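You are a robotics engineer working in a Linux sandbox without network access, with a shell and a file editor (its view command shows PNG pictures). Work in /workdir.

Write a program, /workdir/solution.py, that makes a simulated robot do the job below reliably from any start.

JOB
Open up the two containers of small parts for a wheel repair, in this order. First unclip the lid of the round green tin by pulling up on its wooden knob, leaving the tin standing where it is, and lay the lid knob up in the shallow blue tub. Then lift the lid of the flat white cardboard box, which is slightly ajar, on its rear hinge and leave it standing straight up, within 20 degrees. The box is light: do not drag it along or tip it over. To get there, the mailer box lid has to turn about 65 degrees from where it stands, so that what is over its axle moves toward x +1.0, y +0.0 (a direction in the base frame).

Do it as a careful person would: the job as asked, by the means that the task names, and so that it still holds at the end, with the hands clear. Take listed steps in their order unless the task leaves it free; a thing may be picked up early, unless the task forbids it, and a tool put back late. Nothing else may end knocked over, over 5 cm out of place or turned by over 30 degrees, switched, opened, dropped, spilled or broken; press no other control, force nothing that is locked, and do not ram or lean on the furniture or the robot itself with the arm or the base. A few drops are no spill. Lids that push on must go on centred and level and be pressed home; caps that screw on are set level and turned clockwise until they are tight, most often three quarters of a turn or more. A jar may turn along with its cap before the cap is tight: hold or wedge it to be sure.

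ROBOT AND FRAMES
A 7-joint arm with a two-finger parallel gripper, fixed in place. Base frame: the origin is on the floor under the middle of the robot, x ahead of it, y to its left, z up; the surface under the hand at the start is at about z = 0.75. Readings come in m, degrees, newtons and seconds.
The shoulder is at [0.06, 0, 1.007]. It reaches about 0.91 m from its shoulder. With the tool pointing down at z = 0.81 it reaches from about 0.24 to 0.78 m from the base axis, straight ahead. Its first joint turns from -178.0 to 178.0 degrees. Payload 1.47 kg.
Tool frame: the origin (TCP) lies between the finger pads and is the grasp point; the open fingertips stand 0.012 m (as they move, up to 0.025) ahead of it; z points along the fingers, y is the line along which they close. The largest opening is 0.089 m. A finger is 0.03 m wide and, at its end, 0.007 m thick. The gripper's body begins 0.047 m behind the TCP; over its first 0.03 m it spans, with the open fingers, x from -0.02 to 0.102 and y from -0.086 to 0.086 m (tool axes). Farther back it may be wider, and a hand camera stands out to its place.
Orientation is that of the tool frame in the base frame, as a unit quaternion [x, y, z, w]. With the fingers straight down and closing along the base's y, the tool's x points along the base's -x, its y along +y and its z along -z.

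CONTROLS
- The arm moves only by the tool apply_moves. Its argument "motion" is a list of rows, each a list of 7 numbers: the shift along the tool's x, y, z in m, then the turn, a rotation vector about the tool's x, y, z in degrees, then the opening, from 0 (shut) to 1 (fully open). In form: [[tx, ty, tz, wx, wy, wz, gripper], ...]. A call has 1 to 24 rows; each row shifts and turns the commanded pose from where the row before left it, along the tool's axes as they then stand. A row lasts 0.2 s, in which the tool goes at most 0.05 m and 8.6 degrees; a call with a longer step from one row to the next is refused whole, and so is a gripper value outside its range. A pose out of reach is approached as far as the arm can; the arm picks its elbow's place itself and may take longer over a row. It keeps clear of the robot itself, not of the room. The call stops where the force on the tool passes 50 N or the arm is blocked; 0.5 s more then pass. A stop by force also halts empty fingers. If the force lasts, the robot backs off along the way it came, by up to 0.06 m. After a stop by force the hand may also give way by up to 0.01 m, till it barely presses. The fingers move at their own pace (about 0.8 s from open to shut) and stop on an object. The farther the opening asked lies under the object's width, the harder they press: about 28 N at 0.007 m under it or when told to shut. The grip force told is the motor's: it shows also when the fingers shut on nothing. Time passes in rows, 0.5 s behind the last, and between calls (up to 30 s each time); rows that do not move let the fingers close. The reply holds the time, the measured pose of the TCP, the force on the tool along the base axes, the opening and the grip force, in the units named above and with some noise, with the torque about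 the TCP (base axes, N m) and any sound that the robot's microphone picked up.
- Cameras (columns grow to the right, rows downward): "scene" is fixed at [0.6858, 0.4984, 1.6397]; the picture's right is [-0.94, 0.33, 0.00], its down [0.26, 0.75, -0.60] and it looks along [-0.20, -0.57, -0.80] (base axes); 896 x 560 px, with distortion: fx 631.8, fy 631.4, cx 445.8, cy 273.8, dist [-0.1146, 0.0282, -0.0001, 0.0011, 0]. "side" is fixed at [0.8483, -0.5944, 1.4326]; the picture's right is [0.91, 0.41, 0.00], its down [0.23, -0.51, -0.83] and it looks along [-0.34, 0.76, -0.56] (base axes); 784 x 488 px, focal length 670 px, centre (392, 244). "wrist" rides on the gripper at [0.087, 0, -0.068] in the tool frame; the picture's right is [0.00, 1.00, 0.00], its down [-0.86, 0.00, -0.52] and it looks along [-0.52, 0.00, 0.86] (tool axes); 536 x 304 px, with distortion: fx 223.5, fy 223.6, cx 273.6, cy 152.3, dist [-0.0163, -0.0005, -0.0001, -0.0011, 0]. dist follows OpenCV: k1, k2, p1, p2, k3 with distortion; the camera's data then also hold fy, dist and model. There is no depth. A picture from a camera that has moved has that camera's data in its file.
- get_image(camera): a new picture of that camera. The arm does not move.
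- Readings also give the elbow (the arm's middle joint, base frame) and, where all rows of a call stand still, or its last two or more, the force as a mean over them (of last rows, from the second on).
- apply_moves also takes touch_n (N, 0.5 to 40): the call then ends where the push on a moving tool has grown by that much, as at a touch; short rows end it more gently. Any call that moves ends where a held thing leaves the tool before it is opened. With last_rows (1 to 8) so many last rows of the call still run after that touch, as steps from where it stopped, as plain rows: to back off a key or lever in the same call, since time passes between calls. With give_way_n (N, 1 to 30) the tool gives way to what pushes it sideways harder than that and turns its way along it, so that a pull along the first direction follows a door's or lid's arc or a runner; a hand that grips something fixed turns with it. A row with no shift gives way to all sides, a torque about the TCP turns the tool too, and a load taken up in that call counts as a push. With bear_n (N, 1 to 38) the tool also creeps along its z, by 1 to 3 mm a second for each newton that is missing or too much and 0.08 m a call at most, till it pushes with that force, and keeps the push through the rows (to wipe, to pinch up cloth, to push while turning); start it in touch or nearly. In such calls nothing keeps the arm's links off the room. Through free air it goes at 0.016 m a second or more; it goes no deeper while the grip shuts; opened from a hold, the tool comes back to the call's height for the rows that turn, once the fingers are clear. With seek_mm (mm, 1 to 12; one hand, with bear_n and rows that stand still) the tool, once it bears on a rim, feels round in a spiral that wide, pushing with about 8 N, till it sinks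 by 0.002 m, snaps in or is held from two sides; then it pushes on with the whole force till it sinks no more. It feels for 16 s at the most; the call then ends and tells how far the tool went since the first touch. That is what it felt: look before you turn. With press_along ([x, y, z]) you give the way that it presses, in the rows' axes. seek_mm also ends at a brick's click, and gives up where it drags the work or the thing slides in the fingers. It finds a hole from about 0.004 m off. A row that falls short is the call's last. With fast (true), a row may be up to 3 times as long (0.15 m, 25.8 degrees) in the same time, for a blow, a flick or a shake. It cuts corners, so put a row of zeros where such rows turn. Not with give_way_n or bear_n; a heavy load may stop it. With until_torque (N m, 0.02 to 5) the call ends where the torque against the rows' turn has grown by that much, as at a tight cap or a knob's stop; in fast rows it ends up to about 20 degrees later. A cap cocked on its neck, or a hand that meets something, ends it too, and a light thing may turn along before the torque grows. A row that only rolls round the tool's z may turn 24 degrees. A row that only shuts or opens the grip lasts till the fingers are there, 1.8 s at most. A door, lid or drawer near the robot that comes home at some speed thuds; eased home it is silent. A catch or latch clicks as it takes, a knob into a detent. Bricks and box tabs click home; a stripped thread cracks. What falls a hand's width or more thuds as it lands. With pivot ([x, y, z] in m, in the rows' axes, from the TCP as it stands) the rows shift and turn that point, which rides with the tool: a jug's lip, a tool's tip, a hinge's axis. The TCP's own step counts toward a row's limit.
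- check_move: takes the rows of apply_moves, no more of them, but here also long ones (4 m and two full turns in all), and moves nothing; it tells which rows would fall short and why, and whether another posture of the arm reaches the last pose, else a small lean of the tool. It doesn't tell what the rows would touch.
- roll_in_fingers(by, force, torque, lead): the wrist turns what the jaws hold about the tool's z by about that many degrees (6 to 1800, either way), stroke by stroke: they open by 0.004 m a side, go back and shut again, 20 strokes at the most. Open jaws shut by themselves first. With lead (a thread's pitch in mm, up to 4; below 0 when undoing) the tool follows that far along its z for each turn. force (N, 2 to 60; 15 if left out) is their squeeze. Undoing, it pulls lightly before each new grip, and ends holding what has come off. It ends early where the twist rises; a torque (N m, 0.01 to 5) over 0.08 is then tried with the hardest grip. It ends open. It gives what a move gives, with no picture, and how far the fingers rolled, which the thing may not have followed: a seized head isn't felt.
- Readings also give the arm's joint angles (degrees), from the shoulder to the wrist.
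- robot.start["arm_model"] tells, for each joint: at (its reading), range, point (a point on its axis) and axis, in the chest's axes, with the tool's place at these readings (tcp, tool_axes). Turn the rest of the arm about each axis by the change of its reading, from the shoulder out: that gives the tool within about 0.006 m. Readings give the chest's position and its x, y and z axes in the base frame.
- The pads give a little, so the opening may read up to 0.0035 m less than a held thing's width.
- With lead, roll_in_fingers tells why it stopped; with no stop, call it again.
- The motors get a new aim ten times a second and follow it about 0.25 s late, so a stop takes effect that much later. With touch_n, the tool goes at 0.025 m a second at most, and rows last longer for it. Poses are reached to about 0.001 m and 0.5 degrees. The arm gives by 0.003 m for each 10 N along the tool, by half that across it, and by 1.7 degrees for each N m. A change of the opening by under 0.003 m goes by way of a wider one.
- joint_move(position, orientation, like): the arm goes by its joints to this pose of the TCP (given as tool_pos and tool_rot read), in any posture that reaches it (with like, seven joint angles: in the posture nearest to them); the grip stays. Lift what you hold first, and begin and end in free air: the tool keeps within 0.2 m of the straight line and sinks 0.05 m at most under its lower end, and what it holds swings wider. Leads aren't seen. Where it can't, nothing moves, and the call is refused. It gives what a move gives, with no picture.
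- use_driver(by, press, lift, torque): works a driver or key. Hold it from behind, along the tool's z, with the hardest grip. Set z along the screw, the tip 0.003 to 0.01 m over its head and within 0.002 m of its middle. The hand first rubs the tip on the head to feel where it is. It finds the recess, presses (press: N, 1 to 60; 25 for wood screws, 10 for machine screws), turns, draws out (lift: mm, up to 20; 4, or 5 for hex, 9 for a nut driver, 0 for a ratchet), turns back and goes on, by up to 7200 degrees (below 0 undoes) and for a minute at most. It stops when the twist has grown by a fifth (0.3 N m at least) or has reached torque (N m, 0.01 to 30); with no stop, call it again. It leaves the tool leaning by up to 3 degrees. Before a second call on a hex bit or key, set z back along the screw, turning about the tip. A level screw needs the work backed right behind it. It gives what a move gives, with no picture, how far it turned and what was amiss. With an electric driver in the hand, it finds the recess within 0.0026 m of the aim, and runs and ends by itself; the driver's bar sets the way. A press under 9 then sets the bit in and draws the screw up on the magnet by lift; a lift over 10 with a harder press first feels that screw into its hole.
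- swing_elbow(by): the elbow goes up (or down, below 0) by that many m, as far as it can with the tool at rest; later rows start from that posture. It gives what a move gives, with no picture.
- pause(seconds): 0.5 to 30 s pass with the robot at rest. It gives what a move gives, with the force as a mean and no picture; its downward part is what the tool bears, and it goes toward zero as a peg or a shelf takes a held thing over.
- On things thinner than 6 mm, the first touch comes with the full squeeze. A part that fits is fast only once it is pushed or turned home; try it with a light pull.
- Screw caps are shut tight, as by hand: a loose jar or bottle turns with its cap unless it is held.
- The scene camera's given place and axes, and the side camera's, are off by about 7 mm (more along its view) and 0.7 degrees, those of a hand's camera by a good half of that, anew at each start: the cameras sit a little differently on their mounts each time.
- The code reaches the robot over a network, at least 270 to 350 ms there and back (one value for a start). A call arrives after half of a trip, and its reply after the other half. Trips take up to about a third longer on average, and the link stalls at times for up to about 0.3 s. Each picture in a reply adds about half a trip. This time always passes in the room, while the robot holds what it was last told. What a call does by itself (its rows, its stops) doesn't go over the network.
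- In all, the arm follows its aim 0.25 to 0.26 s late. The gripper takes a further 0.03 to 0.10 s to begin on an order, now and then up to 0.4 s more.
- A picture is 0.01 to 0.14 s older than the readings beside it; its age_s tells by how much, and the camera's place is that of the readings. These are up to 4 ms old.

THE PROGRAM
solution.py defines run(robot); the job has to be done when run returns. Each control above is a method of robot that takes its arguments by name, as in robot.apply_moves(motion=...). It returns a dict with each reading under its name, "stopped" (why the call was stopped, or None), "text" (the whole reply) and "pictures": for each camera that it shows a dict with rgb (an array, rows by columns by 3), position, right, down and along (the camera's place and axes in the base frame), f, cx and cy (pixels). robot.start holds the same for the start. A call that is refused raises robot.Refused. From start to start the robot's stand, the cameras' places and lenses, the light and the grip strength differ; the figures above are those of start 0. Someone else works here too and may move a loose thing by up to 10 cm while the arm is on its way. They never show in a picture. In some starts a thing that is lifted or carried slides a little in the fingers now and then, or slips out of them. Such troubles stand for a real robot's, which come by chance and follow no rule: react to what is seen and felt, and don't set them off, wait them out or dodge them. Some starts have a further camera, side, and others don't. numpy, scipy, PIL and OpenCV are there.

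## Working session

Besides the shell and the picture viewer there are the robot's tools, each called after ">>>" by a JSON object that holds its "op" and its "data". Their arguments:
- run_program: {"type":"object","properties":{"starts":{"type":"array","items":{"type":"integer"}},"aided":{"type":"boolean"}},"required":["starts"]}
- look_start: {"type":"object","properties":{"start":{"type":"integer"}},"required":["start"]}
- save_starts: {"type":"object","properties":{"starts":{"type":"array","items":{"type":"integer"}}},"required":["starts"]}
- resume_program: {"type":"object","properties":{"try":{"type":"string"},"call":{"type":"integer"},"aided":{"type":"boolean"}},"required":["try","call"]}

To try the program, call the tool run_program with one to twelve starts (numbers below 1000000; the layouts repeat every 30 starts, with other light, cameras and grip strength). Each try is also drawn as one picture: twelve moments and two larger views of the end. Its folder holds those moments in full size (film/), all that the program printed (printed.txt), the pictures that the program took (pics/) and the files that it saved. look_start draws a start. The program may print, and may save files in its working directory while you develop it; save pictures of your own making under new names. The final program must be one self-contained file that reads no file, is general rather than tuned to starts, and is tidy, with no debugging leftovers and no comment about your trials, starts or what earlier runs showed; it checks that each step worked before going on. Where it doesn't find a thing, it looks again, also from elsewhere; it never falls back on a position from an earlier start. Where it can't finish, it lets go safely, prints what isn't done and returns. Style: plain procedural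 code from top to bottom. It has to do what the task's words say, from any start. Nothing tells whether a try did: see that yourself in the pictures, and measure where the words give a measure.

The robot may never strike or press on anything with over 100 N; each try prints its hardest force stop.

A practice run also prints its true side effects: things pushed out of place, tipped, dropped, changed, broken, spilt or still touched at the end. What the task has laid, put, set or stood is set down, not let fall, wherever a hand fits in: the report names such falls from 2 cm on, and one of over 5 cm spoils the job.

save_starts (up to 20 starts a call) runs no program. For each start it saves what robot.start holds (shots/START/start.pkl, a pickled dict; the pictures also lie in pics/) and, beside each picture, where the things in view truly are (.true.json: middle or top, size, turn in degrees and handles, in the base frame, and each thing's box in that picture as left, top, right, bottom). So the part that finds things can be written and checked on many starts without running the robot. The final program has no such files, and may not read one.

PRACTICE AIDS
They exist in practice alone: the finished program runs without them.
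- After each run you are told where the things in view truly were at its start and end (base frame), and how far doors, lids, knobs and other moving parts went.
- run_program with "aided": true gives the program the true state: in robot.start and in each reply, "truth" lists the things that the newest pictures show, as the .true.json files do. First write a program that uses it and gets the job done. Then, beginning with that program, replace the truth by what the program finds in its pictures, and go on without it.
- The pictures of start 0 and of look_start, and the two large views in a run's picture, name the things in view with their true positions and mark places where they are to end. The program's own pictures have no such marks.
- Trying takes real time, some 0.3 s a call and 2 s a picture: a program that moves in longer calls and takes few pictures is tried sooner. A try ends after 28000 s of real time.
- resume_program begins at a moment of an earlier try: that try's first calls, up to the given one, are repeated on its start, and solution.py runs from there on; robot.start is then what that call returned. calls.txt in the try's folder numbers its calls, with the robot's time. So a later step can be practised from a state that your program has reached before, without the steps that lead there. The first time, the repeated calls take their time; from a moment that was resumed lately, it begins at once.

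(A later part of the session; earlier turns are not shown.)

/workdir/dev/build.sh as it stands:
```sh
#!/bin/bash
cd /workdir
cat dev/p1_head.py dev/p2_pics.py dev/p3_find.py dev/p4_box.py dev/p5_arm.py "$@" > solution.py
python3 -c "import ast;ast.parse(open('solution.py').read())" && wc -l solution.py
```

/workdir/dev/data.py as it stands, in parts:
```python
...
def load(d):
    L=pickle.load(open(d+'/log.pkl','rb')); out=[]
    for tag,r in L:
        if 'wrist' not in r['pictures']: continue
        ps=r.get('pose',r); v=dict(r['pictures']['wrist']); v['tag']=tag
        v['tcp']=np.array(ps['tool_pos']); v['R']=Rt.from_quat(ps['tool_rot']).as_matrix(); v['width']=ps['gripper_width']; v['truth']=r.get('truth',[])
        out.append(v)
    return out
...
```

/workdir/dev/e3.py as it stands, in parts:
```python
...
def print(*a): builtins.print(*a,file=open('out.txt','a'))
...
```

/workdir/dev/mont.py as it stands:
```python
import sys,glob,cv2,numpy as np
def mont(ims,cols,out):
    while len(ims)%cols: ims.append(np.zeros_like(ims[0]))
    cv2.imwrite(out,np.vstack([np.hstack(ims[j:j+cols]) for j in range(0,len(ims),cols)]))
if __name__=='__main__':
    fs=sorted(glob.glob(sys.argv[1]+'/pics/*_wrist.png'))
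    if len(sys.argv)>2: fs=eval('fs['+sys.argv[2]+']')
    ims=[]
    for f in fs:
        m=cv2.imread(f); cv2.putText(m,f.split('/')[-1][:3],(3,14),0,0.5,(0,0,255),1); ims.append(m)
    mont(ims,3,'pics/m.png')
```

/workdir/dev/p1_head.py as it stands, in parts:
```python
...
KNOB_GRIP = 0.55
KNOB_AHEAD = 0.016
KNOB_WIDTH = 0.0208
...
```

>>> {"op": "run_program", "data": {"starts": [9,10,11,12], "aided": true}}

```text
start 9: the program ran to its end; ended at 130 s after 74 calls; force stops 0; side effects: none; picture: runs/010_start9/film.png
truly, at the start (base frame, m): screw tin middle [0.45, 0.3, 0.77], turned -90.0 degrees; mailer box lid middle [0.815, 0.031, 0.812], turned to 25.0 degrees (shut 0.0, open 170.0); orange ball middle [0.575, 0.03, 0.785], turned -90.0 degrees; wheel brush middle [0.57, -0.075, 0.767], turned -10.0 degrees; parts dish middle [0.575, 0.03, 0.767], turned -90.0 degrees; red spare wheel middle [0.59, -0.16, 0.758], turned -90.0 degrees; blue spare wheel middle [0.56, 0.165, 0.758], turned -90.0 degrees; lid middle [0.45, 0.3, 0.798], turned -90.0 degrees; spare battery pack middle [0.575, -0.315, 0.763], turned -66.0 degrees; white spare wheel middle [0.585, 0.24, 0.758], turned -90.0 degrees
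truly, at the end (base frame, m): screw tin middle [0.45, 0.3, 0.77], turned -90.0 degrees; mailer box lid middle [0.879, 0.031, 0.855], turned to 92.0 degrees (shut 0.0, open 170.0); orange ball middle [0.575, 0.03, 0.785], turned -90.0 degrees; parts dish middle [0.575, 0.03, 0.767], turned -90.0 degrees; wheel brush middle [0.57, -0.075, 0.767], turned -10.0 degrees; blue spare wheel middle [0.56, 0.165, 0.758], turned -90.0 degrees; o-ring middle [0.793, 0.007, 0.753], turned -90.0 degrees; o-ring middle [0.796, 0.06, 0.753], turned -90.0 degrees; o-ring middle [0.801, 0.032, 0.753], turned -90.0 degrees; mailer box middle [0.822, 0.031, 0.767], turned -90.0 degrees; red spare wheel middle [0.59, -0.16, 0.758], turned -90.0 degrees; o-ring middle [0.836, 0.05, 0.753], turned -90.0 degrees; o-ring middle [0.846, 0.015, 0.753], turned -90.0 degrees; white spare wheel middle [0.585, 0.24, 0.758], turned -90.0 degrees; wood offcut middle [0.703, -0.19, 0.751], turned -50.0 degrees; stubby screwdriver middle [0.67, 0.28, 0.766], turned -80.0 degrees
truly, parts that move: mailer box lid turns from 0 (shut) to 170 (open) degrees: 25 at the start, 25 to 92 on the way, 92 at the end; charger start button slides from 0 (shut) to 2 (open) mm: -0 at the start, -0 to -0 on the way, -0 at the end; stand arm turns from 0 (shut) to 90 (open) degrees: 0 at the start, 0 to 0 on the way, 0 at the end; bench scale tare button slides from 0 (shut) to 2 (open) mm: -0 at the start, -0 to -0 on the way, -0 at the end
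Done: lay the tin's lid in the tub.
Done: stand the box's lid upright.

start 10: the program ran to its end; ended at 132 s after 71 calls; force stops 0; side effects: none; picture: runs/010_start10/film.png
truly, at the start (base frame, m): screw tin middle [0.4, 0.35, 0.77], turned -90.0 degrees; mailer box lid middle [0.765, 0.081, 0.812], turned to 25.0 degrees (shut 0.0, open 170.0); lid middle [0.4, 0.35, 0.798], turned -90.0 degrees; blue spare wheel middle [0.51, 0.215, 0.758], turned -90.0 degrees; white spare wheel middle [0.535, 0.29, 0.758], turned -90.0 degrees; orange ball middle [0.525, 0.08, 0.785], turned -90.0 degrees; parts dish middle [0.525, 0.08, 0.767], turned -90.0 degrees; stubby screwdriver middle [0.62, 0.33, 0.766], turned -80.0 degrees
truly, at the end (base frame, m): screw tin middle [0.4, 0.352, 0.77], turned -89.0 degrees; mailer box lid middle [0.827, 0.081, 0.855], turned to 90.0 degrees (shut 0.0, open 170.0); orange ball middle [0.525, 0.08, 0.785], turned -90.0 degrees; parts dish middle [0.525, 0.08, 0.767], turned -90.0 degrees; wheel brush middle [0.52, -0.025, 0.767], turned -10.0 degrees; blue spare wheel middle [0.51, 0.215, 0.758], turned -90.0 degrees; o-ring middle [0.744, 0.057, 0.753], turned -90.0 degrees; o-ring middle [0.747, 0.11, 0.753], turned -90.0 degrees; o-ring middle [0.752, 0.082, 0.753], turned -90.0 degrees; mailer box middle [0.773, 0.081, 0.767], turned -90.0 degrees; red spare wheel middle [0.54, -0.11, 0.758], turned -90.0 degrees; o-ring middle [0.787, 0.1, 0.753], turned -90.0 degrees; white spare wheel middle [0.535, 0.29, 0.758], turned -90.0 degrees; o-ring middle [0.797, 0.065, 0.753], turned -90.0 degrees; wood offcut middle [0.653, -0.14, 0.751], turned -50.0 degrees; stubby screwdriver middle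 [0.62, 0.33, 0.766], turned -80.0 degrees
truly, parts that move: mailer box lid turns from 0 (shut) to 170 (open) degrees: 25 at the start, 25 to 90 on the way, 90 at the end; charger start button slides from 0 (shut) to 2 (open) mm: -0 at the start, -0 to -0 on the way, -0 at the end; stand arm turns from 0 (shut) to 90 (open) degrees: 0 at the start, 0 to 0 on the way, 0 at the end; bench scale tare button slides from 0 (shut) to 2 (open) mm: -0 at the start, -0 to -0 on the way, -0 at the end
Done: lay the tin's lid in the tub.
Done: stand the box's lid upright.

start 11: the program ran to its end; ended at 124 s after 70 calls; force stops 0; side effects: none; picture: runs/010_start11/film.png
truly, at the start (base frame, m): screw tin middle [0.4, 0.3, 0.77], turned -90.0 degrees; mailer box lid middle [0.765, 0.031, 0.812], turned to 25.0 degrees (shut 0.0, open 170.0); lid middle [0.4, 0.3, 0.798], turned -90.0 degrees; orange ball middle [0.525, 0.03, 0.785], turned -90.0 degrees; blue spare wheel middle [0.51, 0.165, 0.758], turned -90.0 degrees; parts dish middle [0.525, 0.03, 0.767], turned -90.0 degrees; white spare wheel middle [0.535, 0.24, 0.758], turned -90.0 degrees; wheel brush middle [0.52, -0.075, 0.767], turned -10.0 degrees
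truly, at the end (base frame, m): screw tin middle [0.4, 0.299, 0.77], turned -90.0 degrees; mailer box lid middle [0.829, 0.031, 0.855], turned to 91.9 degrees (shut 0.0, open 170.0); orange ball middle [0.525, 0.03, 0.785], turned -90.0 degrees; parts dish middle [0.525, 0.03, 0.767], turned -90.0 degrees; wheel brush middle [0.52, -0.075, 0.767], turned -10.0 degrees; blue spare wheel middle [0.51, 0.165, 0.758], turned -90.0 degrees; o-ring middle [0.744, 0.007, 0.753], turned -90.0 degrees; o-ring middle [0.747, 0.06, 0.753], turned -90.0 degrees; o-ring middle [0.752, 0.032, 0.753], turned -90.0 degrees; mailer box middle [0.773, 0.031, 0.767], turned -90.0 degrees; red spare wheel middle [0.54, -0.16, 0.758], turned -90.0 degrees; o-ring middle [0.787, 0.05, 0.753], turned -90.0 degrees; o-ring middle [0.797, 0.015, 0.753], turned -90.0 degrees; white spare wheel middle [0.535, 0.24, 0.758], turned -90.0 degrees; wood offcut middle [0.653, -0.19, 0.751], turned -50.0 degrees; stubby screwdriver middle [0.62, 0.28, 0.766], turned -80.0 degrees
truly, parts that move: mailer box lid turns from 0 (shut) to 170 (open) degrees: 25 at the start, 25 to 91.9 on the way, 91.9 at the end; charger start button slides from 0 (shut) to 2 (open) mm: -0 at the start, -0 to -0 on the way, -0 at the end; stand arm turns from 0 (shut) to 90 (open) degrees: 0 at the start, 0 to 0 on the way, 0 at the end; bench scale tare button slides from 0 (shut) to 2 (open) mm: -0 at the start, -0 to -0 on the way, -0 at the end
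Done: lay the tin's lid in the tub.
Done: stand the box's lid upright.

start 12: the program ran to its end; ended at 131 s after 73 calls; force stops 0; side effects: none; picture: runs/010_start12/film.png
truly, at the start (base frame, m): screw tin middle [0.45, 0.25, 0.77], turned -90.0 degrees; mailer box lid middle [0.815, -0.019, 0.812], turned to 25.0 degrees (shut 0.0, open 170.0); lid middle [0.45, 0.25, 0.798], turned -90.0 degrees; blue spare wheel middle [0.56, 0.115, 0.758], turned -90.0 degrees; orange ball middle [0.575, -0.02, 0.785], turned -90.0 degrees; white spare wheel middle [0.585, 0.19, 0.758], turned -90.0 degrees; parts dish middle [0.575, -0.02, 0.767], turned -90.0 degrees
truly, at the end (base frame, m): screw tin middle [0.45, 0.251, 0.77], turned -90.0 degrees; mailer box lid middle [0.88, -0.019, 0.855], turned to 92.1 degrees (shut 0.0, open 170.0); orange ball middle [0.575, -0.02, 0.785], turned -90.0 degrees; parts dish middle [0.575, -0.02, 0.767], turned -90.0 degrees; wheel brush middle [0.57, -0.125, 0.767], turned -10.0 degrees; blue spare wheel middle [0.56, 0.115, 0.758], turned -90.0 degrees; o-ring middle [0.794, -0.043, 0.753], turned -90.0 degrees; o-ring middle [0.797, 0.01, 0.753], turned -90.0 degrees; o-ring middle [0.802, -0.018, 0.753], turned -90.0 degrees; mailer box middle [0.824, -0.019, 0.767], turned -90.0 degrees; red spare wheel middle [0.59, -0.21, 0.758], turned -90.0 degrees; o-ring middle [0.837, 0.0, 0.753], turned -90.0 degrees; o-ring middle [0.847, -0.035, 0.753], turned -90.0 degrees; white spare wheel middle [0.585, 0.19, 0.758], turned -90.0 degrees; wood offcut middle [0.703, -0.24, 0.751], turned -50.0 degrees; stubby screwdriver middle [0.67, 0.23, 0.766], turned -80.0 degrees
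truly, parts that move: mailer box lid turns from 0 (shut) to 170 (open) degrees: 25 at the start, 25 to 92.1 on the way, 92.1 at the end; charger start button slides from 0 (shut) to 2 (open) mm: -0 at the start, -0 to -0 on the way, -0 at the end; stand arm turns from 0 (shut) to 90 (open) degrees: 0 at the start, 0 to 0 on the way, 0 at the end; bench scale tare button slides from 0 (shut) to 2 (open) mm: -0 at the start, -0 to -0 on the way, -0 at the end
Done: lay the tin's lid in the tub.
Done: stand the box's lid upright.
```

```bash
cd /workdir; for d in runs/010*; do echo $d; grep -E "apply_moves|load_on|lift_lid" $d/out.txt | cut -c1-150 | sed 's/stopped in row.*commanded po/STOP/' | sed -n '3,11p'; done; cat runs/010_start10/calls.txt | cut -c1-110 | sed -n '18,34p'
```

```text
runs/010_start10
    apply_moves 28.3 [0.3947, 0.3474, 0.8697] None None [0.0, -0.6, -0.2] 0.0489 0.0
    apply_moves 29.4 [0.3955, 0.3474, 0.8678] None None [-0.3, -0.4, 0.4] 0.0489 0.1
31.9 7 load_on_tool -0.11
    apply_moves 36.4 [0.3948, 0.347, 0.8279] None None [-0.6, -0.5, 0.6] 0.0489 0.0
    apply_moves 38.0 [0.3956, 0.3478, 0.8297] None None [0.6, 0.0, 2.5] 0.0263 1.3
    apply_moves 39.9 [0.396, 0.3478, 0.8307] None None [0.1, -0.8, 5.2] 0.0213 3.3
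    apply_moves 41.1 [0.3961, 0.3479, 0.8307] None None [-1.0, -2.0, 5.3] 0.0213 25.6
    apply_moves 43.6 [0.395, 0.3471, 0.8503] None pop [-0.5, 0.1, -0.7] 0.0213 24.9
45.9 8 load_on_tool 0.16
runs/010_start11
    apply_moves 25.5 [0.3955, 0.2957, 0.8697] None None [-0.1, 0.4, -0.5] 0.0487 0.0
    apply_moves 26.6 [0.3968, 0.2966, 0.8692] None None [-0.6, -0.4, 0.7] 0.0487 0.0
28.9 7 load_on_tool 0.21
    apply_moves 33.6 [0.3954, 0.2947, 0.8293] None None [-0.1, 0.1, 0.1] 0.0487 0.1
    apply_moves 35.0 [0.3956, 0.2948, 0.8297] None None [0.2, 0.5, 0.7] 0.0258 0.8
    apply_moves 36.2 [0.3957, 0.2952, 0.8305] None None [-0.2, -0.7, 3.3] 0.0213 4.3
    apply_moves 37.5 [0.3958, 0.2954, 0.8306] None None [0.1, 0.5, 4.2] 0.0207 24.7
    apply_moves 39.9 [0.3948, 0.2942, 0.8526] None pop [0.0, 0.4, 0.2] 0.0207 24.5
42.2 8 load_on_tool 0.31
runs/010_start12
    apply_moves 25.8 [0.4452, 0.2465, 0.8668] None None [1.4, 0.3, -0.1] 0.0489 0.1
    apply_moves 26.8 [0.447, 0.2478, 0.87] None None [-0.6, -0.3, 0.6] 0.0489 0.1
    apply_moves 28.0 [0.4462, 0.2465, 0.8692] None None [0.1, -0.1, -0.1] 0.0489 0.0
30.3 7 load_on_tool 0.01
    apply_moves 34.8 [0.4448, 0.2456, 0.8296] None None [-0.7, -0.8, -0.8] 0.0489 0.0
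    apply_moves 35.8 [0.4449, 0.247, 0.8287] None None [-0.3, 0.3, -0.3] 0.0489 0.0
    apply_moves 36.9 [0.4458, 0.247, 0.8299] None None [0.5, 0.0, -0.3] 0.0489 0.0
    apply_moves 38.3 [0.446, 0.2473, 0.8305] None None [0.7, -0.2, 1.0] 0.0262 0.3
    apply_moves 39.6 [0.4459, 0.2473, 0.8304] None pop [-1.8, -0.3, 2.1] 0.0212 3.8
runs/010_start9
    apply_moves 26.9 [0.4459, 0.2988, 0.8696] None None [0.0, 0.1, 0.2] 0.0488 0.0
    apply_moves 28.0 [0.448, 0.2979, 0.8701] None None [0.6, -1.3, 0.5] 0.0488 0.1
30.3 7 load_on_tool -0.08
    apply_moves 35.1 [0.4455, 0.2964, 0.8303] None None [0.1, -0.5, 0.9] 0.0488 0.0
    apply_moves 36.8 [0.4455, 0.2964, 0.8303] None None [1.2, -0.7, 0.0] 0.0262 0.3
    apply_moves 38.0 [0.4457, 0.2964, 0.8313] None None [-0.5, -1.2, 2.2] 0.021 8.9
    apply_moves 39.3 [0.4457, 0.2964, 0.8313] None None [-0.1, -1.3, 3.3] 0.0204 20.8
    apply_moves 41.8 [0.4447, 0.2953, 0.8536] None pop [0.1, 0.7, -0.5] 0.0204 20.6
44.1 8 load_on_tool 0.09
18 31.9 s pause
19 34.7 s apply_moves
20 35.1 s get_image
21 36.4 s apply_moves
22 38.0 s apply_moves
23 39.9 s apply_moves
24 41.1 s apply_moves
25 43.6 s apply_moves
26 45.9 s pause
27 46.3 s get_image
28 50.3 s apply_moves
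29 50.8 s get_image
30 56.0 s apply_moves
31 57.5 s apply_moves
32 60.3 s apply_moves
33 60.7 s get_image
34 63.3 s apply_moves
```

```bash
cd /workdir; sed -i 's/KNOB_AHEAD = 0.016/KNOB_AHEAD = 0.0185/' dev/p1_head.py; dev/build.sh dev/hook.py
```

```text
869 solution.py
```

>>> {"op": "run_program", "data": {"starts": [100,101,102,103,104,105,106,107]}}

```text
start 100: the program ran to its end; ended at 135 s after 70 calls; force stops 0; side effects: none; picture: runs/011_start100/film.png
truly, at the start (base frame, m): screw tin middle [0.4, 0.35, 0.77], turned -90.0 degrees; mailer box lid middle [0.765, 0.081, 0.812], turned to 25.0 degrees (shut 0.0, open 170.0); lid middle [0.4, 0.35, 0.798], turned -90.0 degrees; blue spare wheel middle [0.51, 0.215, 0.758], turned -90.0 degrees; white spare wheel middle [0.535, 0.29, 0.758], turned -90.0 degrees; orange ball middle [0.525, 0.08, 0.785], turned -90.0 degrees; stubby screwdriver middle [0.62, 0.33, 0.766], turned -80.0 degrees; brown spare wheel middle [0.61, 0.53, 0.857], turned -90.0 degrees; parts dish middle [0.525, 0.08, 0.767], turned -90.0 degrees; stand arm middle [0.661, 0.53, 0.826], turned to 0.0 degrees (shut 0.0, open 90.0)
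truly, at the end (base frame, m): screw tin middle [0.401, 0.349, 0.77], turned -90.0 degrees; mailer box lid middle [0.83, 0.081, 0.855], turned to 92.3 degrees (shut 0.0, open 170.0); orange ball middle [0.525, 0.08, 0.785], turned -90.0 degrees; parts dish middle [0.525, 0.08, 0.767], turned -90.0 degrees; wheel brush middle [0.52, -0.025, 0.767], turned -10.0 degrees; blue spare wheel middle [0.51, 0.215, 0.758], turned -90.0 degrees; o-ring middle [0.744, 0.056, 0.753], turned -90.0 degrees; o-ring middle [0.747, 0.109, 0.753], turned -90.0 degrees; o-ring middle [0.752, 0.081, 0.753], turned -90.0 degrees; mailer box middle [0.773, 0.081, 0.767], turned -90.0 degrees; red spare wheel middle [0.54, -0.11, 0.758], turned -90.0 degrees; o-ring middle [0.787, 0.1, 0.753], turned -90.0 degrees; o-ring middle [0.797, 0.065, 0.753], turned -90.0 degrees; white spare wheel middle [0.535, 0.29, 0.758], turned -90.0 degrees; wood offcut middle [0.653, -0.14, 0.751], turned -50.0 degrees; stubby screwdriver middle [0.62, 0.33, 0.766], turned -80.0 degrees
truly, parts that move: mailer box lid turns from 0 (shut) to 170 (open) degrees: 25 at the start, 25 to 92.3 on the way, 92.3 at the end; stand arm turns from 0 (shut) to 90 (open) degrees: 0 at the start, 0 to 0 on the way, 0 at the end; charger start button slides from 0 (shut) to 2 (open) mm: -0 at the start, -0 to -0 on the way, -0 at the end; bench scale tare button slides from 0 (shut) to 2 (open) mm: -0 at the start, -0 to -0 on the way, -0 at the end
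Done: lay the tin's lid in the tub.
Done: stand the box's lid upright.

start 101: the program ran to its end; ended at 135 s after 75 calls; force stops 0; side effects: none; picture: runs/011_start101/film.png
truly, at the start (base frame, m): screw tin middle [0.4, 0.3, 0.77], turned -90.0 degrees; mailer box lid middle [0.765, 0.031, 0.812], turned to 25.0 degrees (shut 0.0, open 170.0); wheel brush middle [0.52, -0.075, 0.767], turned -10.0 degrees; orange ball middle [0.525, 0.03, 0.785], turned -90.0 degrees; red spare wheel middle [0.54, -0.16, 0.758], turned -90.0 degrees; parts dish middle [0.525, 0.03, 0.767], turned -90.0 degrees; spare battery pack middle [0.525, -0.315, 0.763], turned -66.0 degrees
truly, at the end (base frame, m): screw tin middle [0.401, 0.301, 0.77], turned -92.0 degrees; mailer box lid middle [0.829, 0.031, 0.855], turned to 90.5 degrees (shut 0.0, open 170.0); orange ball middle [0.525, 0.03, 0.785], turned -90.0 degrees; parts dish middle [0.525, 0.03, 0.767], turned -90.0 degrees; wheel brush middle [0.52, -0.075, 0.767], turned -10.0 degrees; blue spare wheel middle [0.51, 0.165, 0.758], turned -90.0 degrees; o-ring middle [0.745, 0.007, 0.753], turned -90.0 degrees; o-ring middle [0.748, 0.06, 0.753], turned -90.0 degrees; o-ring middle [0.753, 0.032, 0.753], turned -90.0 degrees; mailer box middle [0.774, 0.031, 0.767], turned -90.0 degrees; red spare wheel middle [0.54, -0.16, 0.758], turned -90.0 degrees; o-ring middle [0.788, 0.05, 0.753], turned -90.0 degrees; o-ring middle [0.798, 0.015, 0.753], turned -90.0 degrees; white spare wheel middle [0.535, 0.24, 0.758], turned -90.0 degrees; wood offcut middle [0.653, -0.19, 0.751], turned -50.0 degrees; stubby screwdriver middle [0.62, 0.28, 0.766], turned -80.0 degrees
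truly, parts that move: mailer box lid turns from 0 (shut) to 170 (open) degrees: 25 at the start, 25 to 90.5 on the way, 90.5 at the end; charger start button slides from 0 (shut) to 2 (open) mm: -0 at the start, -0 to -0 on the way, -0 at the end; stand arm turns from 0 (shut) to 90 (open) degrees: 0 at the start, 0 to 0 on the way, 0 at the end; bench scale tare button slides from 0 (shut) to 2 (open) mm: -0 at the start, -0 to -0 on the way, -0 at the end
Done: lay the tin's lid in the tub.
Done: stand the box's lid upright.

start 102: the program ran to its end; ended at 129 s after 69 calls; force stops 0; side effects: none; picture: runs/011_start102/film.png
truly, at the start (base frame, m): screw tin middle [0.45, 0.25, 0.77], turned -90.0 degrees; mailer box lid middle [0.815, -0.019, 0.812], turned to 25.0 degrees (shut 0.0, open 170.0); wheel brush middle [0.57, -0.125, 0.767], turned -10.0 degrees; red spare wheel middle [0.59, -0.21, 0.758], turned -90.0 degrees; orange ball middle [0.575, -0.02, 0.785], turned -90.0 degrees; spare battery pack middle [0.575, -0.365, 0.763], turned -66.0 degrees; parts dish middle [0.575, -0.02, 0.767], turned -90.0 degrees; wood offcut middle [0.703, -0.24, 0.751], turned -50.0 degrees; hex key middle [0.68, -0.32, 0.752], turned -85.0 degrees
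truly, at the end (base frame, m): screw tin middle [0.45, 0.249, 0.77], turned -90.0 degrees; mailer box lid middle [0.878, -0.019, 0.855], turned to 91.4 degrees (shut 0.0, open 170.0); orange ball middle [0.575, -0.02, 0.785], turned -90.0 degrees; parts dish middle [0.575, -0.02, 0.767], turned -90.0 degrees; wheel brush middle [0.57, -0.125, 0.767], turned -10.0 degrees; blue spare wheel middle [0.56, 0.115, 0.758], turned -90.0 degrees; o-ring middle [0.793, -0.043, 0.753], turned -90.0 degrees; o-ring middle [0.796, 0.01, 0.753], turned -90.0 degrees; o-ring middle [0.801, -0.018, 0.753], turned -90.0 degrees; mailer box middle [0.822, -0.019, 0.767], turned -90.0 degrees; red spare wheel middle [0.59, -0.21, 0.758], turned -90.0 degrees; o-ring middle [0.836, 0.0, 0.753], turned -90.0 degrees; o-ring middle [0.846, -0.035, 0.753], turned -90.0 degrees; white spare wheel middle [0.585, 0.19, 0.758], turned -90.0 degrees; wood offcut middle [0.703, -0.24, 0.751], turned -50.0 degrees; stubby screwdriver middle [0.67, 0.23, 0.766], turned -80.0 degrees
truly, parts that move: mailer box lid turns from 0 (shut) to 170 (open) degrees: 25 at the start, 25 to 91.4 on the way, 91.4 at the end; charger start button slides from 0 (shut) to 2 (open) mm: -0 at the start, -0 to -0 on the way, -0 at the end; stand arm turns from 0 (shut) to 90 (open) degrees: 0 at the start, 0 to 0 on the way, 0 at the end; bench scale tare button slides from 0 (shut) to 2 (open) mm: -0 at the start, -0 to -0 on the way, -0 at the end
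Done: lay the tin's lid in the tub.
Done: stand the box's lid upright.

start 103: the program ran to its end; ended at 127 s after 68 calls; force stops 0; side effects: none; picture: runs/011_start103/film.png
truly, at the start (base frame, m): screw tin middle [0.45, 0.3, 0.77], turned -90.0 degrees; mailer box lid middle [0.815, 0.031, 0.812], turned to 25.0 degrees (shut 0.0, open 170.0); orange ball middle [0.575, 0.03, 0.785], turned -90.0 degrees; wheel brush middle [0.57, -0.075, 0.767], turned -10.0 degrees; parts dish middle [0.575, 0.03, 0.767], turned -90.0 degrees; red spare wheel middle [0.59, -0.16, 0.758], turned -90.0 degrees
truly, at the end (base frame, m): screw tin middle [0.449, 0.301, 0.77], turned -90.0 degrees; mailer box lid middle [0.878, 0.031, 0.855], turned to 90.7 degrees (shut 0.0, open 170.0); orange ball middle [0.575, 0.03, 0.785], turned -90.0 degrees; parts dish middle [0.575, 0.03, 0.767], turned -90.0 degrees; wheel brush middle [0.57, -0.075, 0.767], turned -10.0 degrees; blue spare wheel middle [0.56, 0.165, 0.758], turned -90.0 degrees; o-ring middle [0.794, 0.007, 0.753], turned -90.0 degrees; o-ring middle [0.797, 0.06, 0.753], turned -90.0 degrees; o-ring middle [0.802, 0.032, 0.753], turned -90.0 degrees; mailer box middle [0.824, 0.031, 0.767], turned -90.0 degrees; red spare wheel middle [0.59, -0.16, 0.758], turned -90.0 degrees; o-ring middle [0.837, 0.05, 0.753], turned -90.0 degrees; o-ring middle [0.847, 0.015, 0.753], turned -90.0 degrees; white spare wheel middle [0.585, 0.24, 0.758], turned -90.0 degrees; wood offcut middle [0.703, -0.19, 0.751], turned -50.0 degrees; stubby screwdriver middle [0.67, 0.28, 0.766], turned -80.0 degrees
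truly, parts that move: mailer box lid turns from 0 (shut) to 170 (open) degrees: 25 at the start, 25 to 90.7 on the way, 90.7 at the end; charger start button slides from 0 (shut) to 2 (open) mm: -0 at the start, -0 to -0 on the way, -0 at the end; stand arm turns from 0 (shut) to 90 (open) degrees: 0 at the start, 0 to 0 on the way, 0 at the end; bench scale tare button slides from 0 (shut) to 2 (open) mm: -0 at the start, -0 to -0 on the way, -0 at the end
Done: lay the tin's lid in the tub.
Done: stand the box's lid upright.

start 104: the program ran to its end; ended at 128 s after 71 calls; force stops 0; side effects: none; picture: runs/011_start104/film.png
truly, at the start (base frame, m): screw tin middle [0.4, 0.35, 0.77], turned -90.0 degrees; mailer box lid middle [0.765, 0.081, 0.812], turned to 25.0 degrees (shut 0.0, open 170.0); wheel brush middle [0.52, -0.025, 0.767], turned -10.0 degrees; red spare wheel middle [0.54, -0.11, 0.758], turned -90.0 degrees; orange ball middle [0.525, 0.08, 0.785], turned -90.0 degrees; parts dish middle [0.525, 0.08, 0.767], turned -90.0 degrees; spare battery pack middle [0.525, -0.265, 0.763], turned -66.0 degrees; wood offcut middle [0.653, -0.14, 0.751], turned -50.0 degrees; hex key middle [0.63, -0.22, 0.752], turned -85.0 degrees; blue spare wheel middle [0.51, 0.215, 0.758], turned -90.0 degrees; wood offcut middle [0.631, -0.303, 0.751], turned -90.0 degrees
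truly, at the end (base frame, m): screw tin middle [0.401, 0.349, 0.77], turned -90.0 degrees; mailer box lid middle [0.828, 0.081, 0.855], turned to 91.4 degrees (shut 0.0, open 170.0); orange ball middle [0.525, 0.08, 0.785], turned -90.0 degrees; parts dish middle [0.525, 0.08, 0.767], turned -90.0 degrees; wheel brush middle [0.52, -0.025, 0.767], turned -10.0 degrees; blue spare wheel middle [0.51, 0.215, 0.758], turned -90.0 degrees; o-ring middle [0.743, 0.057, 0.753], turned -90.0 degrees; o-ring middle [0.746, 0.11, 0.753], turned -90.0 degrees; o-ring middle [0.751, 0.082, 0.753], turned -90.0 degrees; mailer box middle [0.773, 0.081, 0.767], turned -90.0 degrees; red spare wheel middle [0.54, -0.11, 0.758], turned -90.0 degrees; o-ring middle [0.786, 0.1, 0.753], turned -90.0 degrees; o-ring middle [0.796, 0.065, 0.753], turned -90.0 degrees; white spare wheel middle [0.535, 0.29, 0.758], turned -90.0 degrees; wood offcut middle [0.653, -0.14, 0.751], turned -50.0 degrees; stubby screwdriver middle [0.62, 0.33, 0.766], turned -80.0 degrees
truly, parts that move: mailer box lid turns from 0 (shut) to 170 (open) degrees: 25 at the start, 25 to 91.4 on the way, 91.4 at the end; charger start button slides from 0 (shut) to 2 (open) mm: -0 at the start, -0 to -0 on the way, -0 at the end; stand arm turns from 0 (shut) to 90 (open) degrees: 0 at the start, 0 to 0 on the way, 0 at the end; bench scale tare button slides from 0 (shut) to 2 (open) mm: -0 at the start, -0 to -0 on the way, -0 at the end
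Done: lay the tin's lid in the tub.
Done: stand the box's lid upright.

start 105: the program ran to its end; ended at 128 s after 70 calls; force stops 0; side effects: none; picture: runs/011_start105/film.png
truly, at the start (base frame, m): screw tin middle [0.4, 0.3, 0.77], turned -90.0 degrees; mailer box lid middle [0.765, 0.031, 0.812], turned to 25.0 degrees (shut 0.0, open 170.0); lid middle [0.4, 0.3, 0.798], turned -90.0 degrees; brown spare wheel middle [0.61, 0.48, 0.857], turned -90.0 degrees; sponge tub middle [0.505, 0.535, 0.767], turned -86.0 degrees; white spare wheel middle [0.535, 0.24, 0.758], turned -90.0 degrees; stand arm middle [0.661, 0.48, 0.826], turned to 0.0 degrees (shut 0.0, open 90.0); stubby screwdriver middle [0.62, 0.28, 0.766], turned -80.0 degrees; blue spare wheel middle [0.51, 0.165, 0.758], turned -90.0 degrees
truly, at the end (base frame, m): screw tin middle [0.4, 0.3, 0.77], turned -90.0 degrees; mailer box lid middle [0.83, 0.031, 0.855], turned to 92.1 degrees (shut 0.0, open 170.0); orange ball middle [0.525, 0.03, 0.785], turned -90.0 degrees; parts dish middle [0.525, 0.03, 0.767], turned -90.0 degrees; wheel brush middle [0.52, -0.075, 0.767], turned -10.0 degrees; blue spare wheel middle [0.51, 0.165, 0.758], turned -90.0 degrees; o-ring middle [0.744, 0.007, 0.753], turned -90.0 degrees; o-ring middle [0.747, 0.06, 0.753], turned -90.0 degrees; o-ring middle [0.752, 0.032, 0.753], turned -90.0 degrees; mailer box middle [0.773, 0.031, 0.767], turned -90.0 degrees; red spare wheel middle [0.54, -0.16, 0.758], turned -90.0 degrees; o-ring middle [0.787, 0.05, 0.753], turned -90.0 degrees; o-ring middle [0.797, 0.015, 0.753], turned -90.0 degrees; white spare wheel middle [0.535, 0.24, 0.758], turned -90.0 degrees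; wood offcut middle [0.653, -0.19, 0.751], turned -50.0 degrees; stubby screwdriver middle [0.62, 0.28, 0.766], turned -80.0 degrees
truly, parts that move: mailer box lid turns from 0 (shut) to 170 (open) degrees: 25 at the start, 25 to 92.1 on the way, 92.1 at the end; stand arm turns from 0 (shut) to 90 (open) degrees: 0 at the start, 0 to 0 on the way, 0 at the end; charger start button slides from 0 (shut) to 2 (open) mm: -0 at the start, -0 to -0 on the way, -0 at the end; bench scale tare button slides from 0 (shut) to 2 (open) mm: -0 at the start, -0 to -0 on the way, -0 at the end
Done: lay the tin's lid in the tub.
Done: stand the box's lid upright.

start 106: the program ran to its end; ended at 128 s after 73 calls; force stops 0; side effects: none; picture: runs/011_start106/film.png
truly, at the start (base frame, m): screw tin middle [0.45, 0.25, 0.77], turned -90.0 degrees; mailer box lid middle [0.815, -0.019, 0.812], turned to 25.0 degrees (shut 0.0, open 170.0); lid middle [0.45, 0.25, 0.798], turned -90.0 degrees; white spare wheel middle [0.585, 0.19, 0.758], turned -90.0 degrees; brown spare wheel middle [0.66, 0.43, 0.857], turned -90.0 degrees; blue spare wheel middle [0.56, 0.115, 0.758], turned -90.0 degrees; stubby screwdriver middle [0.67, 0.23, 0.766], turned -80.0 degrees; sponge tub middle [0.555, 0.485, 0.767], turned -86.0 degrees
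truly, at the end (base frame, m): screw tin middle [0.45, 0.25, 0.77], turned -90.0 degrees; mailer box lid middle [0.88, -0.019, 0.855], turned to 91.9 degrees (shut 0.0, open 170.0); orange ball middle [0.575, -0.02, 0.785], turned -90.0 degrees; parts dish middle [0.575, -0.02, 0.767], turned -90.0 degrees; wheel brush middle [0.57, -0.125, 0.767], turned -10.0 degrees; blue spare wheel middle [0.56, 0.115, 0.758], turned -90.0 degrees; o-ring middle [0.794, -0.043, 0.753], turned -90.0 degrees; o-ring middle [0.797, 0.01, 0.753], turned -90.0 degrees; o-ring middle [0.802, -0.018, 0.753], turned -90.0 degrees; mailer box middle [0.824, -0.019, 0.767], turned -90.0 degrees; red spare wheel middle [0.59, -0.21, 0.758], turned -90.0 degrees; o-ring middle [0.837, 0.0, 0.753], turned -90.0 degrees; o-ring middle [0.847, -0.035, 0.753], turned -90.0 degrees; white spare wheel middle [0.585, 0.19, 0.758], turned -90.0 degrees; wood offcut middle [0.703, -0.24, 0.751], turned -50.0 degrees; stubby screwdriver middle [0.67, 0.23, 0.766], turned -80.0 degrees
truly, parts that move: mailer box lid turns from 0 (shut) to 170 (open) degrees: 25 at the start, 25 to 91.9 on the way, 91.9 at the end; charger start button slides from 0 (shut) to 2 (open) mm: -0 at the start, -0 to -0 on the way, -0 at the end; stand arm turns from 0 (shut) to 90 (open) degrees: 0 at the start, 0 to 0 on the way, 0 at the end; bench scale tare button slides from 0 (shut) to 2 (open) mm: -0 at the start, -0 to -0 on the way, -0 at the end
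Done: lay the tin's lid in the tub.
Done: stand the box's lid upright.

start 107: the program ran to its end; ended at 129 s after 74 calls; force stops 0; side effects: none; picture: runs/011_start107/film.png
truly, at the start (base frame, m): screw tin middle [0.45, 0.3, 0.77], turned -90.0 degrees; mailer box lid middle [0.815, 0.031, 0.812], turned to 25.0 degrees (shut 0.0, open 170.0); orange ball middle [0.575, 0.03, 0.785], turned -90.0 degrees; parts dish middle [0.575, 0.03, 0.767], turned -90.0 degrees; wheel brush middle [0.57, -0.075, 0.767], turned -10.0 degrees; blue spare wheel middle [0.56, 0.165, 0.758], turned -90.0 degrees; lid middle [0.45, 0.3, 0.798], turned -90.0 degrees; red spare wheel middle [0.59, -0.16, 0.758], turned -90.0 degrees; white spare wheel middle [0.585, 0.24, 0.758], turned -90.0 degrees
truly, at the end (base frame, m): screw tin middle [0.45, 0.3, 0.77], turned -90.0 degrees; mailer box lid middle [0.879, 0.031, 0.855], turned to 91.7 degrees (shut 0.0, open 170.0); orange ball middle [0.575, 0.03, 0.785], turned -90.0 degrees; parts dish middle [0.575, 0.03, 0.767], turned -90.0 degrees; wheel brush middle [0.57, -0.075, 0.767], turned -10.0 degrees; blue spare wheel middle [0.56, 0.165, 0.758], turned -90.0 degrees; o-ring middle [0.793, 0.007, 0.753], turned -90.0 degrees; o-ring middle [0.796, 0.06, 0.753], turned -90.0 degrees; o-ring middle [0.801, 0.032, 0.753], turned -90.0 degrees; mailer box middle [0.823, 0.031, 0.767], turned -90.0 degrees; red spare wheel middle [0.59, -0.16, 0.758], turned -90.0 degrees; o-ring middle [0.836, 0.05, 0.753], turned -90.0 degrees; o-ring middle [0.846, 0.015, 0.753], turned -90.0 degrees; white spare wheel middle [0.585, 0.24, 0.758], turned -90.0 degrees; wood offcut middle [0.703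, -0.19, 0.751], turned -50.0 degrees; stubby screwdriver middle [0.67, 0.28, 0.766], turned -80.0 degrees
truly, parts that move: mailer box lid turns from 0 (shut) to 170 (open) degrees: 25 at the start, 25 to 91.7 on the way, 91.7 at the end; charger start button slides from 0 (shut) to 2 (open) mm: -0 at the start, -0 to -0 on the way, -0 at the end; stand arm turns from 0 (shut) to 90 (open) degrees: 0 at the start, 0 to 0 on the way, 0 at the end; bench scale tare button slides from 0 (shut) to 2 (open) mm: -0 at the start, -0 to -0 on the way, -0 at the end
Done: lay the tin's lid in the tub.
Done: stand the box's lid upright.
```

```bash
cd /workdir; cat > dev/ends.py <<'E'
import sys,glob,cv2,numpy as np
sys.path.insert(0,'dev')
from mont import mont
ims=[]
for d in sorted(sum([glob.glob(a) for a in sys.argv[1:]],[])):
    m=cv2.imread(d+'/film.png')[600:1000,200:640].copy(); cv2.putText(m,d.split('_')[-1],(3,16),0,0.6,(0,0,255),2); ims.append(m)
mont(ims,4,'pics/m.png')
E
python3 dev/ends.py 'runs/011*'
cat > dev/qs.py <<'E'
import sys,glob,re
for d in sorted(sum([glob.glob(a) for a in sys.argv[1:]],[])):
    t=open(d+'/out.txt').read()
    q=lambda n:[round(float(x),2) for x in re.findall(n+r' \(array\(.*?\), (?:np.float64\()?([\d.]+)',t)]
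    pop=re.findall(r'\] None pop \S.*?\] (\S+) (\S+)',t); z=re.findall(r', ([\d.]+)\] None pop',t)
    print(d[-8:],'lid',q('fit_lid'),'box',q('fit_box'),'pop z',z,'load',re.findall(r'load_on_tool (\S+)',t))
E
python3 dev/qs.py 'runs/011*' 'runs/010*'
```

```text
_start10 lid [0.97, 0.99, 1.0, 0.99, 0.87, 0.82, 0.79, 0.89, 0.98, 0.94] box [0.51, 0.66, 0.63, 0.6, 0.61, 0.6] pop z ['0.8503'] load ['-0.11', '0.16']
_start11 lid [0.97, 0.98, 0.98, 0.97, 0.97, 0.85, 0.86, 0.92, 0.97, 0.93] box [0.51, 0.68, 0.57, 0.52, 0.53, 0.5] pop z ['0.8526'] load ['0.21', '0.31']
_start12 lid [1.0, 0.99, 1.0, 0.99, 0.99, 0.86, 0.8, 0.85, 0.95, 0.9] box [0.77, 0.67, 0.7, 0.64, 0.63, 0.64] pop z ['0.8304', '0.8534'] load ['0.01', '0.12']
0_start9 lid [0.95, 1.0, 0.98, 0.92, 0.97, 0.87, 0.89, 0.86, 0.9, 0.96, 0.93] box [0.51, 0.66, 0.61, 0.63, 0.64, 0.65] pop z ['0.8536'] load ['-0.08', '0.09']
start100 lid [0.99, 1.0, 1.0, 0.97, 0.96, 0.79, 0.74, 0.88, 0.97, 0.9] box [0.54, 0.66, 0.64, 0.62, 0.57, 0.69] pop z ['0.8557'] load ['0.1', '0.18']
start101 lid [0.99, 0.99, 1.0, 0.99, 0.89, 0.82, 0.85, 0.9, 0.97, 0.93] box [0.48, 0.66, 0.62, 0.56, 0.54, 0.59] pop z ['0.8307'] load ['0.1', '0.31']
start102 lid [0.99, 1.0, 1.0, 0.99, 0.97, 0.89, 0.8, 0.83, 0.94, 0.9] box [0.63, 0.63, 0.61, 0.66, 0.55, 0.63] pop z ['0.8561'] load ['0.14', '0.32']
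start103 lid [0.99, 1.0, 1.0, 0.99, 0.99, 0.89, 0.77, 0.85, 0.97, 0.92] box [0.53, 0.56, 0.56, 0.59, 0.58, 0.65] pop z ['0.8566'] load ['0.04', '0.21']
start104 lid [0.99, 1.0, 1.0, 0.97, 0.94, 0.83, 0.79, 0.9, 0.97, 0.93] box [0.5, 0.6, 0.63, 0.55, 0.51, 0.66] pop z ['0.8556'] load ['-0.04', '0.14']
start105 lid [0.99, 0.99, 1.0, 0.95, 0.93, 0.67, 0.87, 0.85, 0.98, 0.93] box [0.65, 0.62, 0.65, 0.65, 0.64, 0.68] pop z ['0.8554'] load ['-0.04', '0.3']
start106 lid [0.99, 0.99, 0.99, 0.99, 0.99, 0.87, 0.75, 0.98, 0.95, 0.91] box [0.56, 0.65, 0.6, 0.57, 0.57, 0.64] pop z ['0.8568'] load ['0.07', '0.27']
start107 lid [0.89, 1.0, 1.0, 0.99, 0.92, 0.85, 0.84, 0.9, 0.97, 0.92] box [0.51, 0.62, 0.61, 0.59, 0.58, 0.64] pop z ['0.8571'] load ['-0.02', '0.34']
```

View /workdir/pics/m.png

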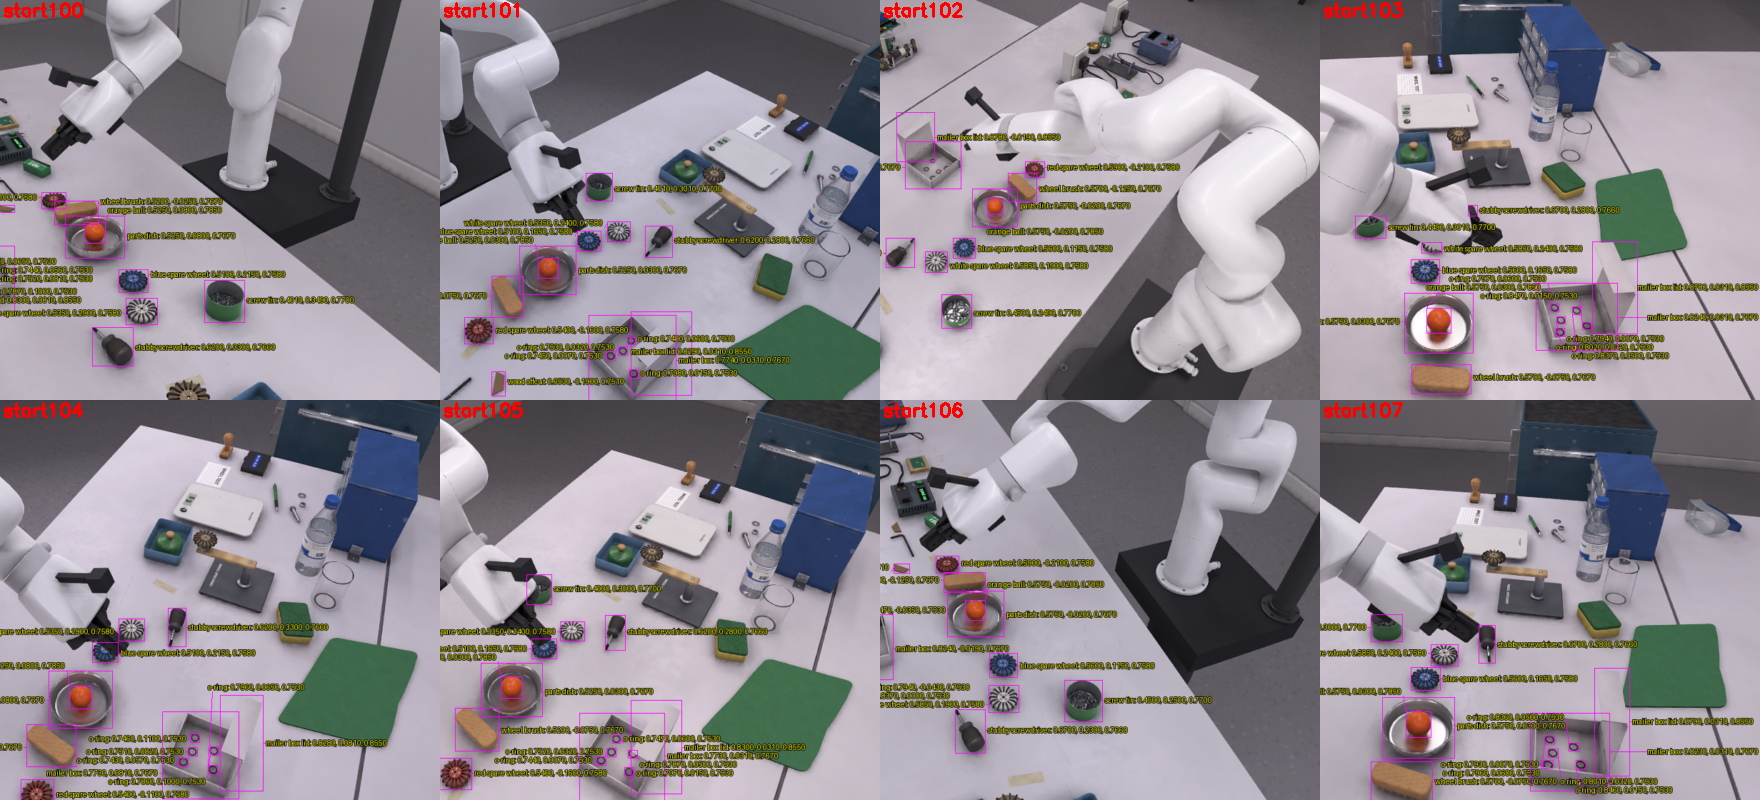

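```bash
cd /workdir; cat > dev/cam.py <<'E'
import glob,pickle,numpy as np,cv2
R=[]
for f in glob.glob('shots/*/start.pkl'):
    s=pickle.load(open(f,'rb')); im=s['pictures']['wrist']['rgb'].astype(np.float32); g=im.mean(2)
    lo,hi=np.percentile(g,[60,92]); m=(g>=lo)&(g<=hi); t=np.median(im[m],0)
    hp=g-cv2.GaussianBlur(g,(0,0),1.5); noise=np.median(np.abs(hp[m]))*1.48
    gr=lambda s:np.percentile(np.hypot(*np.gradient(cv2.GaussianBlur(g,(0,0),s))),99.5)
    R.append((int(f.split('/')[1]),t.mean(),(im.max(2)>=254).mean(),t[0]/t[2],t[1]/t.mean(),noise,gr(0.3)/gr(2)))
R=np.array(R); np.set_printoptions(precision=2,suppress=True,linewidth=200); print(len(R))
for i,n in enumerate(['bright','sat','r/b','g','noise','sharp'],1):
    o=np.argsort(R[:,i]); print(n,[(int(R[k,0]),round(float(R[k,i]),2)) for k in list(o[:3])+list(o[-4:])])
E
python3 dev/cam.py
```

```text
30
bright [(28, 159.67), (21, 164.0), (11, 182.0), (4, 205.0), (7, 205.67), (10, 209.0), (20, 217.0)]
sat [(3, 0.0), (5, 0.0), (21, 0.0), (23, 0.0), (6, 0.0), (27, 0.0), (4, 0.06)]
r/b [(18, 0.68), (10, 0.93), (25, 0.94), (28, 1.04), (15, 1.11), (4, 1.3), (27, 1.35)]
g [(27, 0.92), (4, 0.93), (25, 0.95), (12, 0.97), (29, 0.98), (22, 0.98), (18, 0.98)]
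noise [(1, 0.66), (3, 0.68), (18, 0.69), (24, 0.8), (23, 0.8), (9, 0.82), (20, 0.84)]
sharp [(18, 1.75), (1, 1.84), (27, 1.85), (17, 2.72), (16, 2.79), (12, 2.86), (8, 3.03)]
```

>>> {"op": "save_starts", "data": {"starts": [200,201,202,203,204,205,206,207,208,209,210,211,212,213,214,215,216,217,218,219]}}

```text
shots/200: start.pkl, pics/000_scene.true.json, pics/000_wrist.true.json, pics/000_side.true.json
shots/201: start.pkl, pics/000_scene.true.json, pics/000_wrist.true.json, pics/000_side.true.json
shots/202: start.pkl, pics/000_scene.true.json, pics/000_wrist.true.json, pics/000_side.true.json
shots/203: start.pkl, pics/000_scene.true.json, pics/000_wrist.true.json, pics/000_side.true.json
shots/204: start.pkl, pics/000_scene.true.json, pics/000_wrist.true.json, pics/000_side.true.json
shots/205: start.pkl, pics/000_scene.true.json, pics/000_wrist.true.json, pics/000_side.true.json
shots/206: start.pkl, pics/000_scene.true.json, pics/000_wrist.true.json, pics/000_side.true.json
shots/207: start.pkl, pics/000_scene.true.json, pics/000_wrist.true.json, pics/000_side.true.json
shots/208: start.pkl, pics/000_scene.true.json, pics/000_wrist.true.json, pics/000_side.true.json
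shots/209: start.pkl, pics/000_scene.true.json, pics/000_wrist.true.json, pics/000_side.true.json
shots/210: start.pkl, pics/000_scene.true.json, pics/000_wrist.true.json, pics/000_side.true.json
shots/211: start.pkl, pics/000_scene.true.json, pics/000_wrist.true.json, pics/000_side.true.json
shots/212: start.pkl, pics/000_scene.true.json, pics/000_wrist.true.json, pics/000_side.true.json
shots/213: start.pkl, pics/000_scene.true.json, pics/000_wrist.true.json, pics/000_side.true.json
shots/214: start.pkl, pics/000_scene.true.json, pics/000_wrist.true.json, pics/000_side.true.json
shots/215: start.pkl, pics/000_scene.true.json, pics/000_wrist.true.json, pics/000_side.true.json
shots/216: start.pkl, pics/000_scene.true.json, pics/000_wrist.true.json, pics/000_side.true.json
shots/217: start.pkl, pics/000_scene.true.json, pics/000_wrist.true.json, pics/000_side.true.json
shots/218: start.pkl, pics/000_scene.true.json, pics/000_wrist.true.json, pics/000_side.true.json
shots/219: start.pkl, pics/000_scene.true.json, pics/000_wrist.true.json, pics/000_side.true.json
```

>>> {"op": "save_starts", "data": {"starts": [220,221,222,223,224,225,226,227,228,229,230,231,232,233,234,235,236,237,238,239]}}

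```text
shots/220: start.pkl, pics/000_scene.true.json, pics/000_wrist.true.json, pics/000_side.true.json
shots/221: start.pkl, pics/000_scene.true.json, pics/000_wrist.true.json, pics/000_side.true.json
shots/222: start.pkl, pics/000_scene.true.json, pics/000_wrist.true.json, pics/000_side.true.json
shots/223: start.pkl, pics/000_scene.true.json, pics/000_wrist.true.json, pics/000_side.true.json
shots/224: start.pkl, pics/000_scene.true.json, pics/000_wrist.true.json, pics/000_side.true.json
shots/225: start.pkl, pics/000_scene.true.json, pics/000_wrist.true.json, pics/000_side.true.json
shots/226: start.pkl, pics/000_scene.true.json, pics/000_wrist.true.json, pics/000_side.true.json
shots/227: start.pkl, pics/000_scene.true.json, pics/000_wrist.true.json, pics/000_side.true.json
shots/228: start.pkl, pics/000_scene.true.json, pics/000_wrist.true.json, pics/000_side.true.json
shots/229: start.pkl, pics/000_scene.true.json, pics/000_wrist.true.json, pics/000_side.true.json
shots/230: start.pkl, pics/000_scene.true.json, pics/000_wrist.true.json, pics/000_side.true.json
shots/231: start.pkl, pics/000_scene.true.json, pics/000_wrist.true.json, pics/000_side.true.json
shots/232: start.pkl, pics/000_scene.true.json, pics/000_wrist.true.json, pics/000_side.true.json
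shots/233: start.pkl, pics/000_scene.true.json, pics/000_wrist.true.json, pics/000_side.true.json
shots/234: start.pkl, pics/000_scene.true.json, pics/000_wrist.true.json, pics/000_side.true.json
shots/235: start.pkl, pics/000_scene.true.json, pics/000_wrist.true.json, pics/000_side.true.json
shots/236: start.pkl, pics/000_scene.true.json, pics/000_wrist.true.json, pics/000_side.true.json
shots/237: start.pkl, pics/000_scene.true.json, pics/000_wrist.true.json, pics/000_side.true.json
shots/238: start.pkl, pics/000_scene.true.json, pics/000_wrist.true.json, pics/000_side.true.json
shots/239: start.pkl, pics/000_scene.true.json, pics/000_wrist.true.json, pics/000_side.true.json
```

```bash
cd /workdir; python3 dev/cam.py; python3 - <<'E'
import sys,cv2; sys.path.insert(0,'dev')
from mont import mont
ims=[]
for s in (28,21,20,4,18,27):
    m=cv2.imread(f'shots/{s}/pics/000_wrist.png'); cv2.putText(m,str(s),(3,16),0,0.6,(0,0,255),2); ims.append(m)
mont(ims,3,'pics/m.png')
E
```

```text
70
bright [(28, 159.67), (220, 163.0), (21, 164.0), (20, 217.0), (205, 217.0), (217, 239.0), (230, 240.0)]
sat [(3, 0.0), (212, 0.0), (239, 0.0), (216, 0.01), (4, 0.06), (217, 0.09), (230, 0.3)]
r/b [(18, 0.68), (224, 0.92), (231, 0.92), (222, 1.07), (15, 1.11), (4, 1.3), (27, 1.35)]
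g [(27, 0.92), (4, 0.93), (203, 0.95), (201, 0.98), (22, 0.98), (18, 0.98), (238, 0.98)]
noise [(1, 0.66), (238, 0.68), (3, 0.68), (213, 0.83), (20, 0.84), (209, 0.86), (217, 0.92)]
sharp [(18, 1.75), (210, 1.82), (228, 1.83), (12, 2.86), (209, 2.96), (214, 3.0), (8, 3.03)]
```

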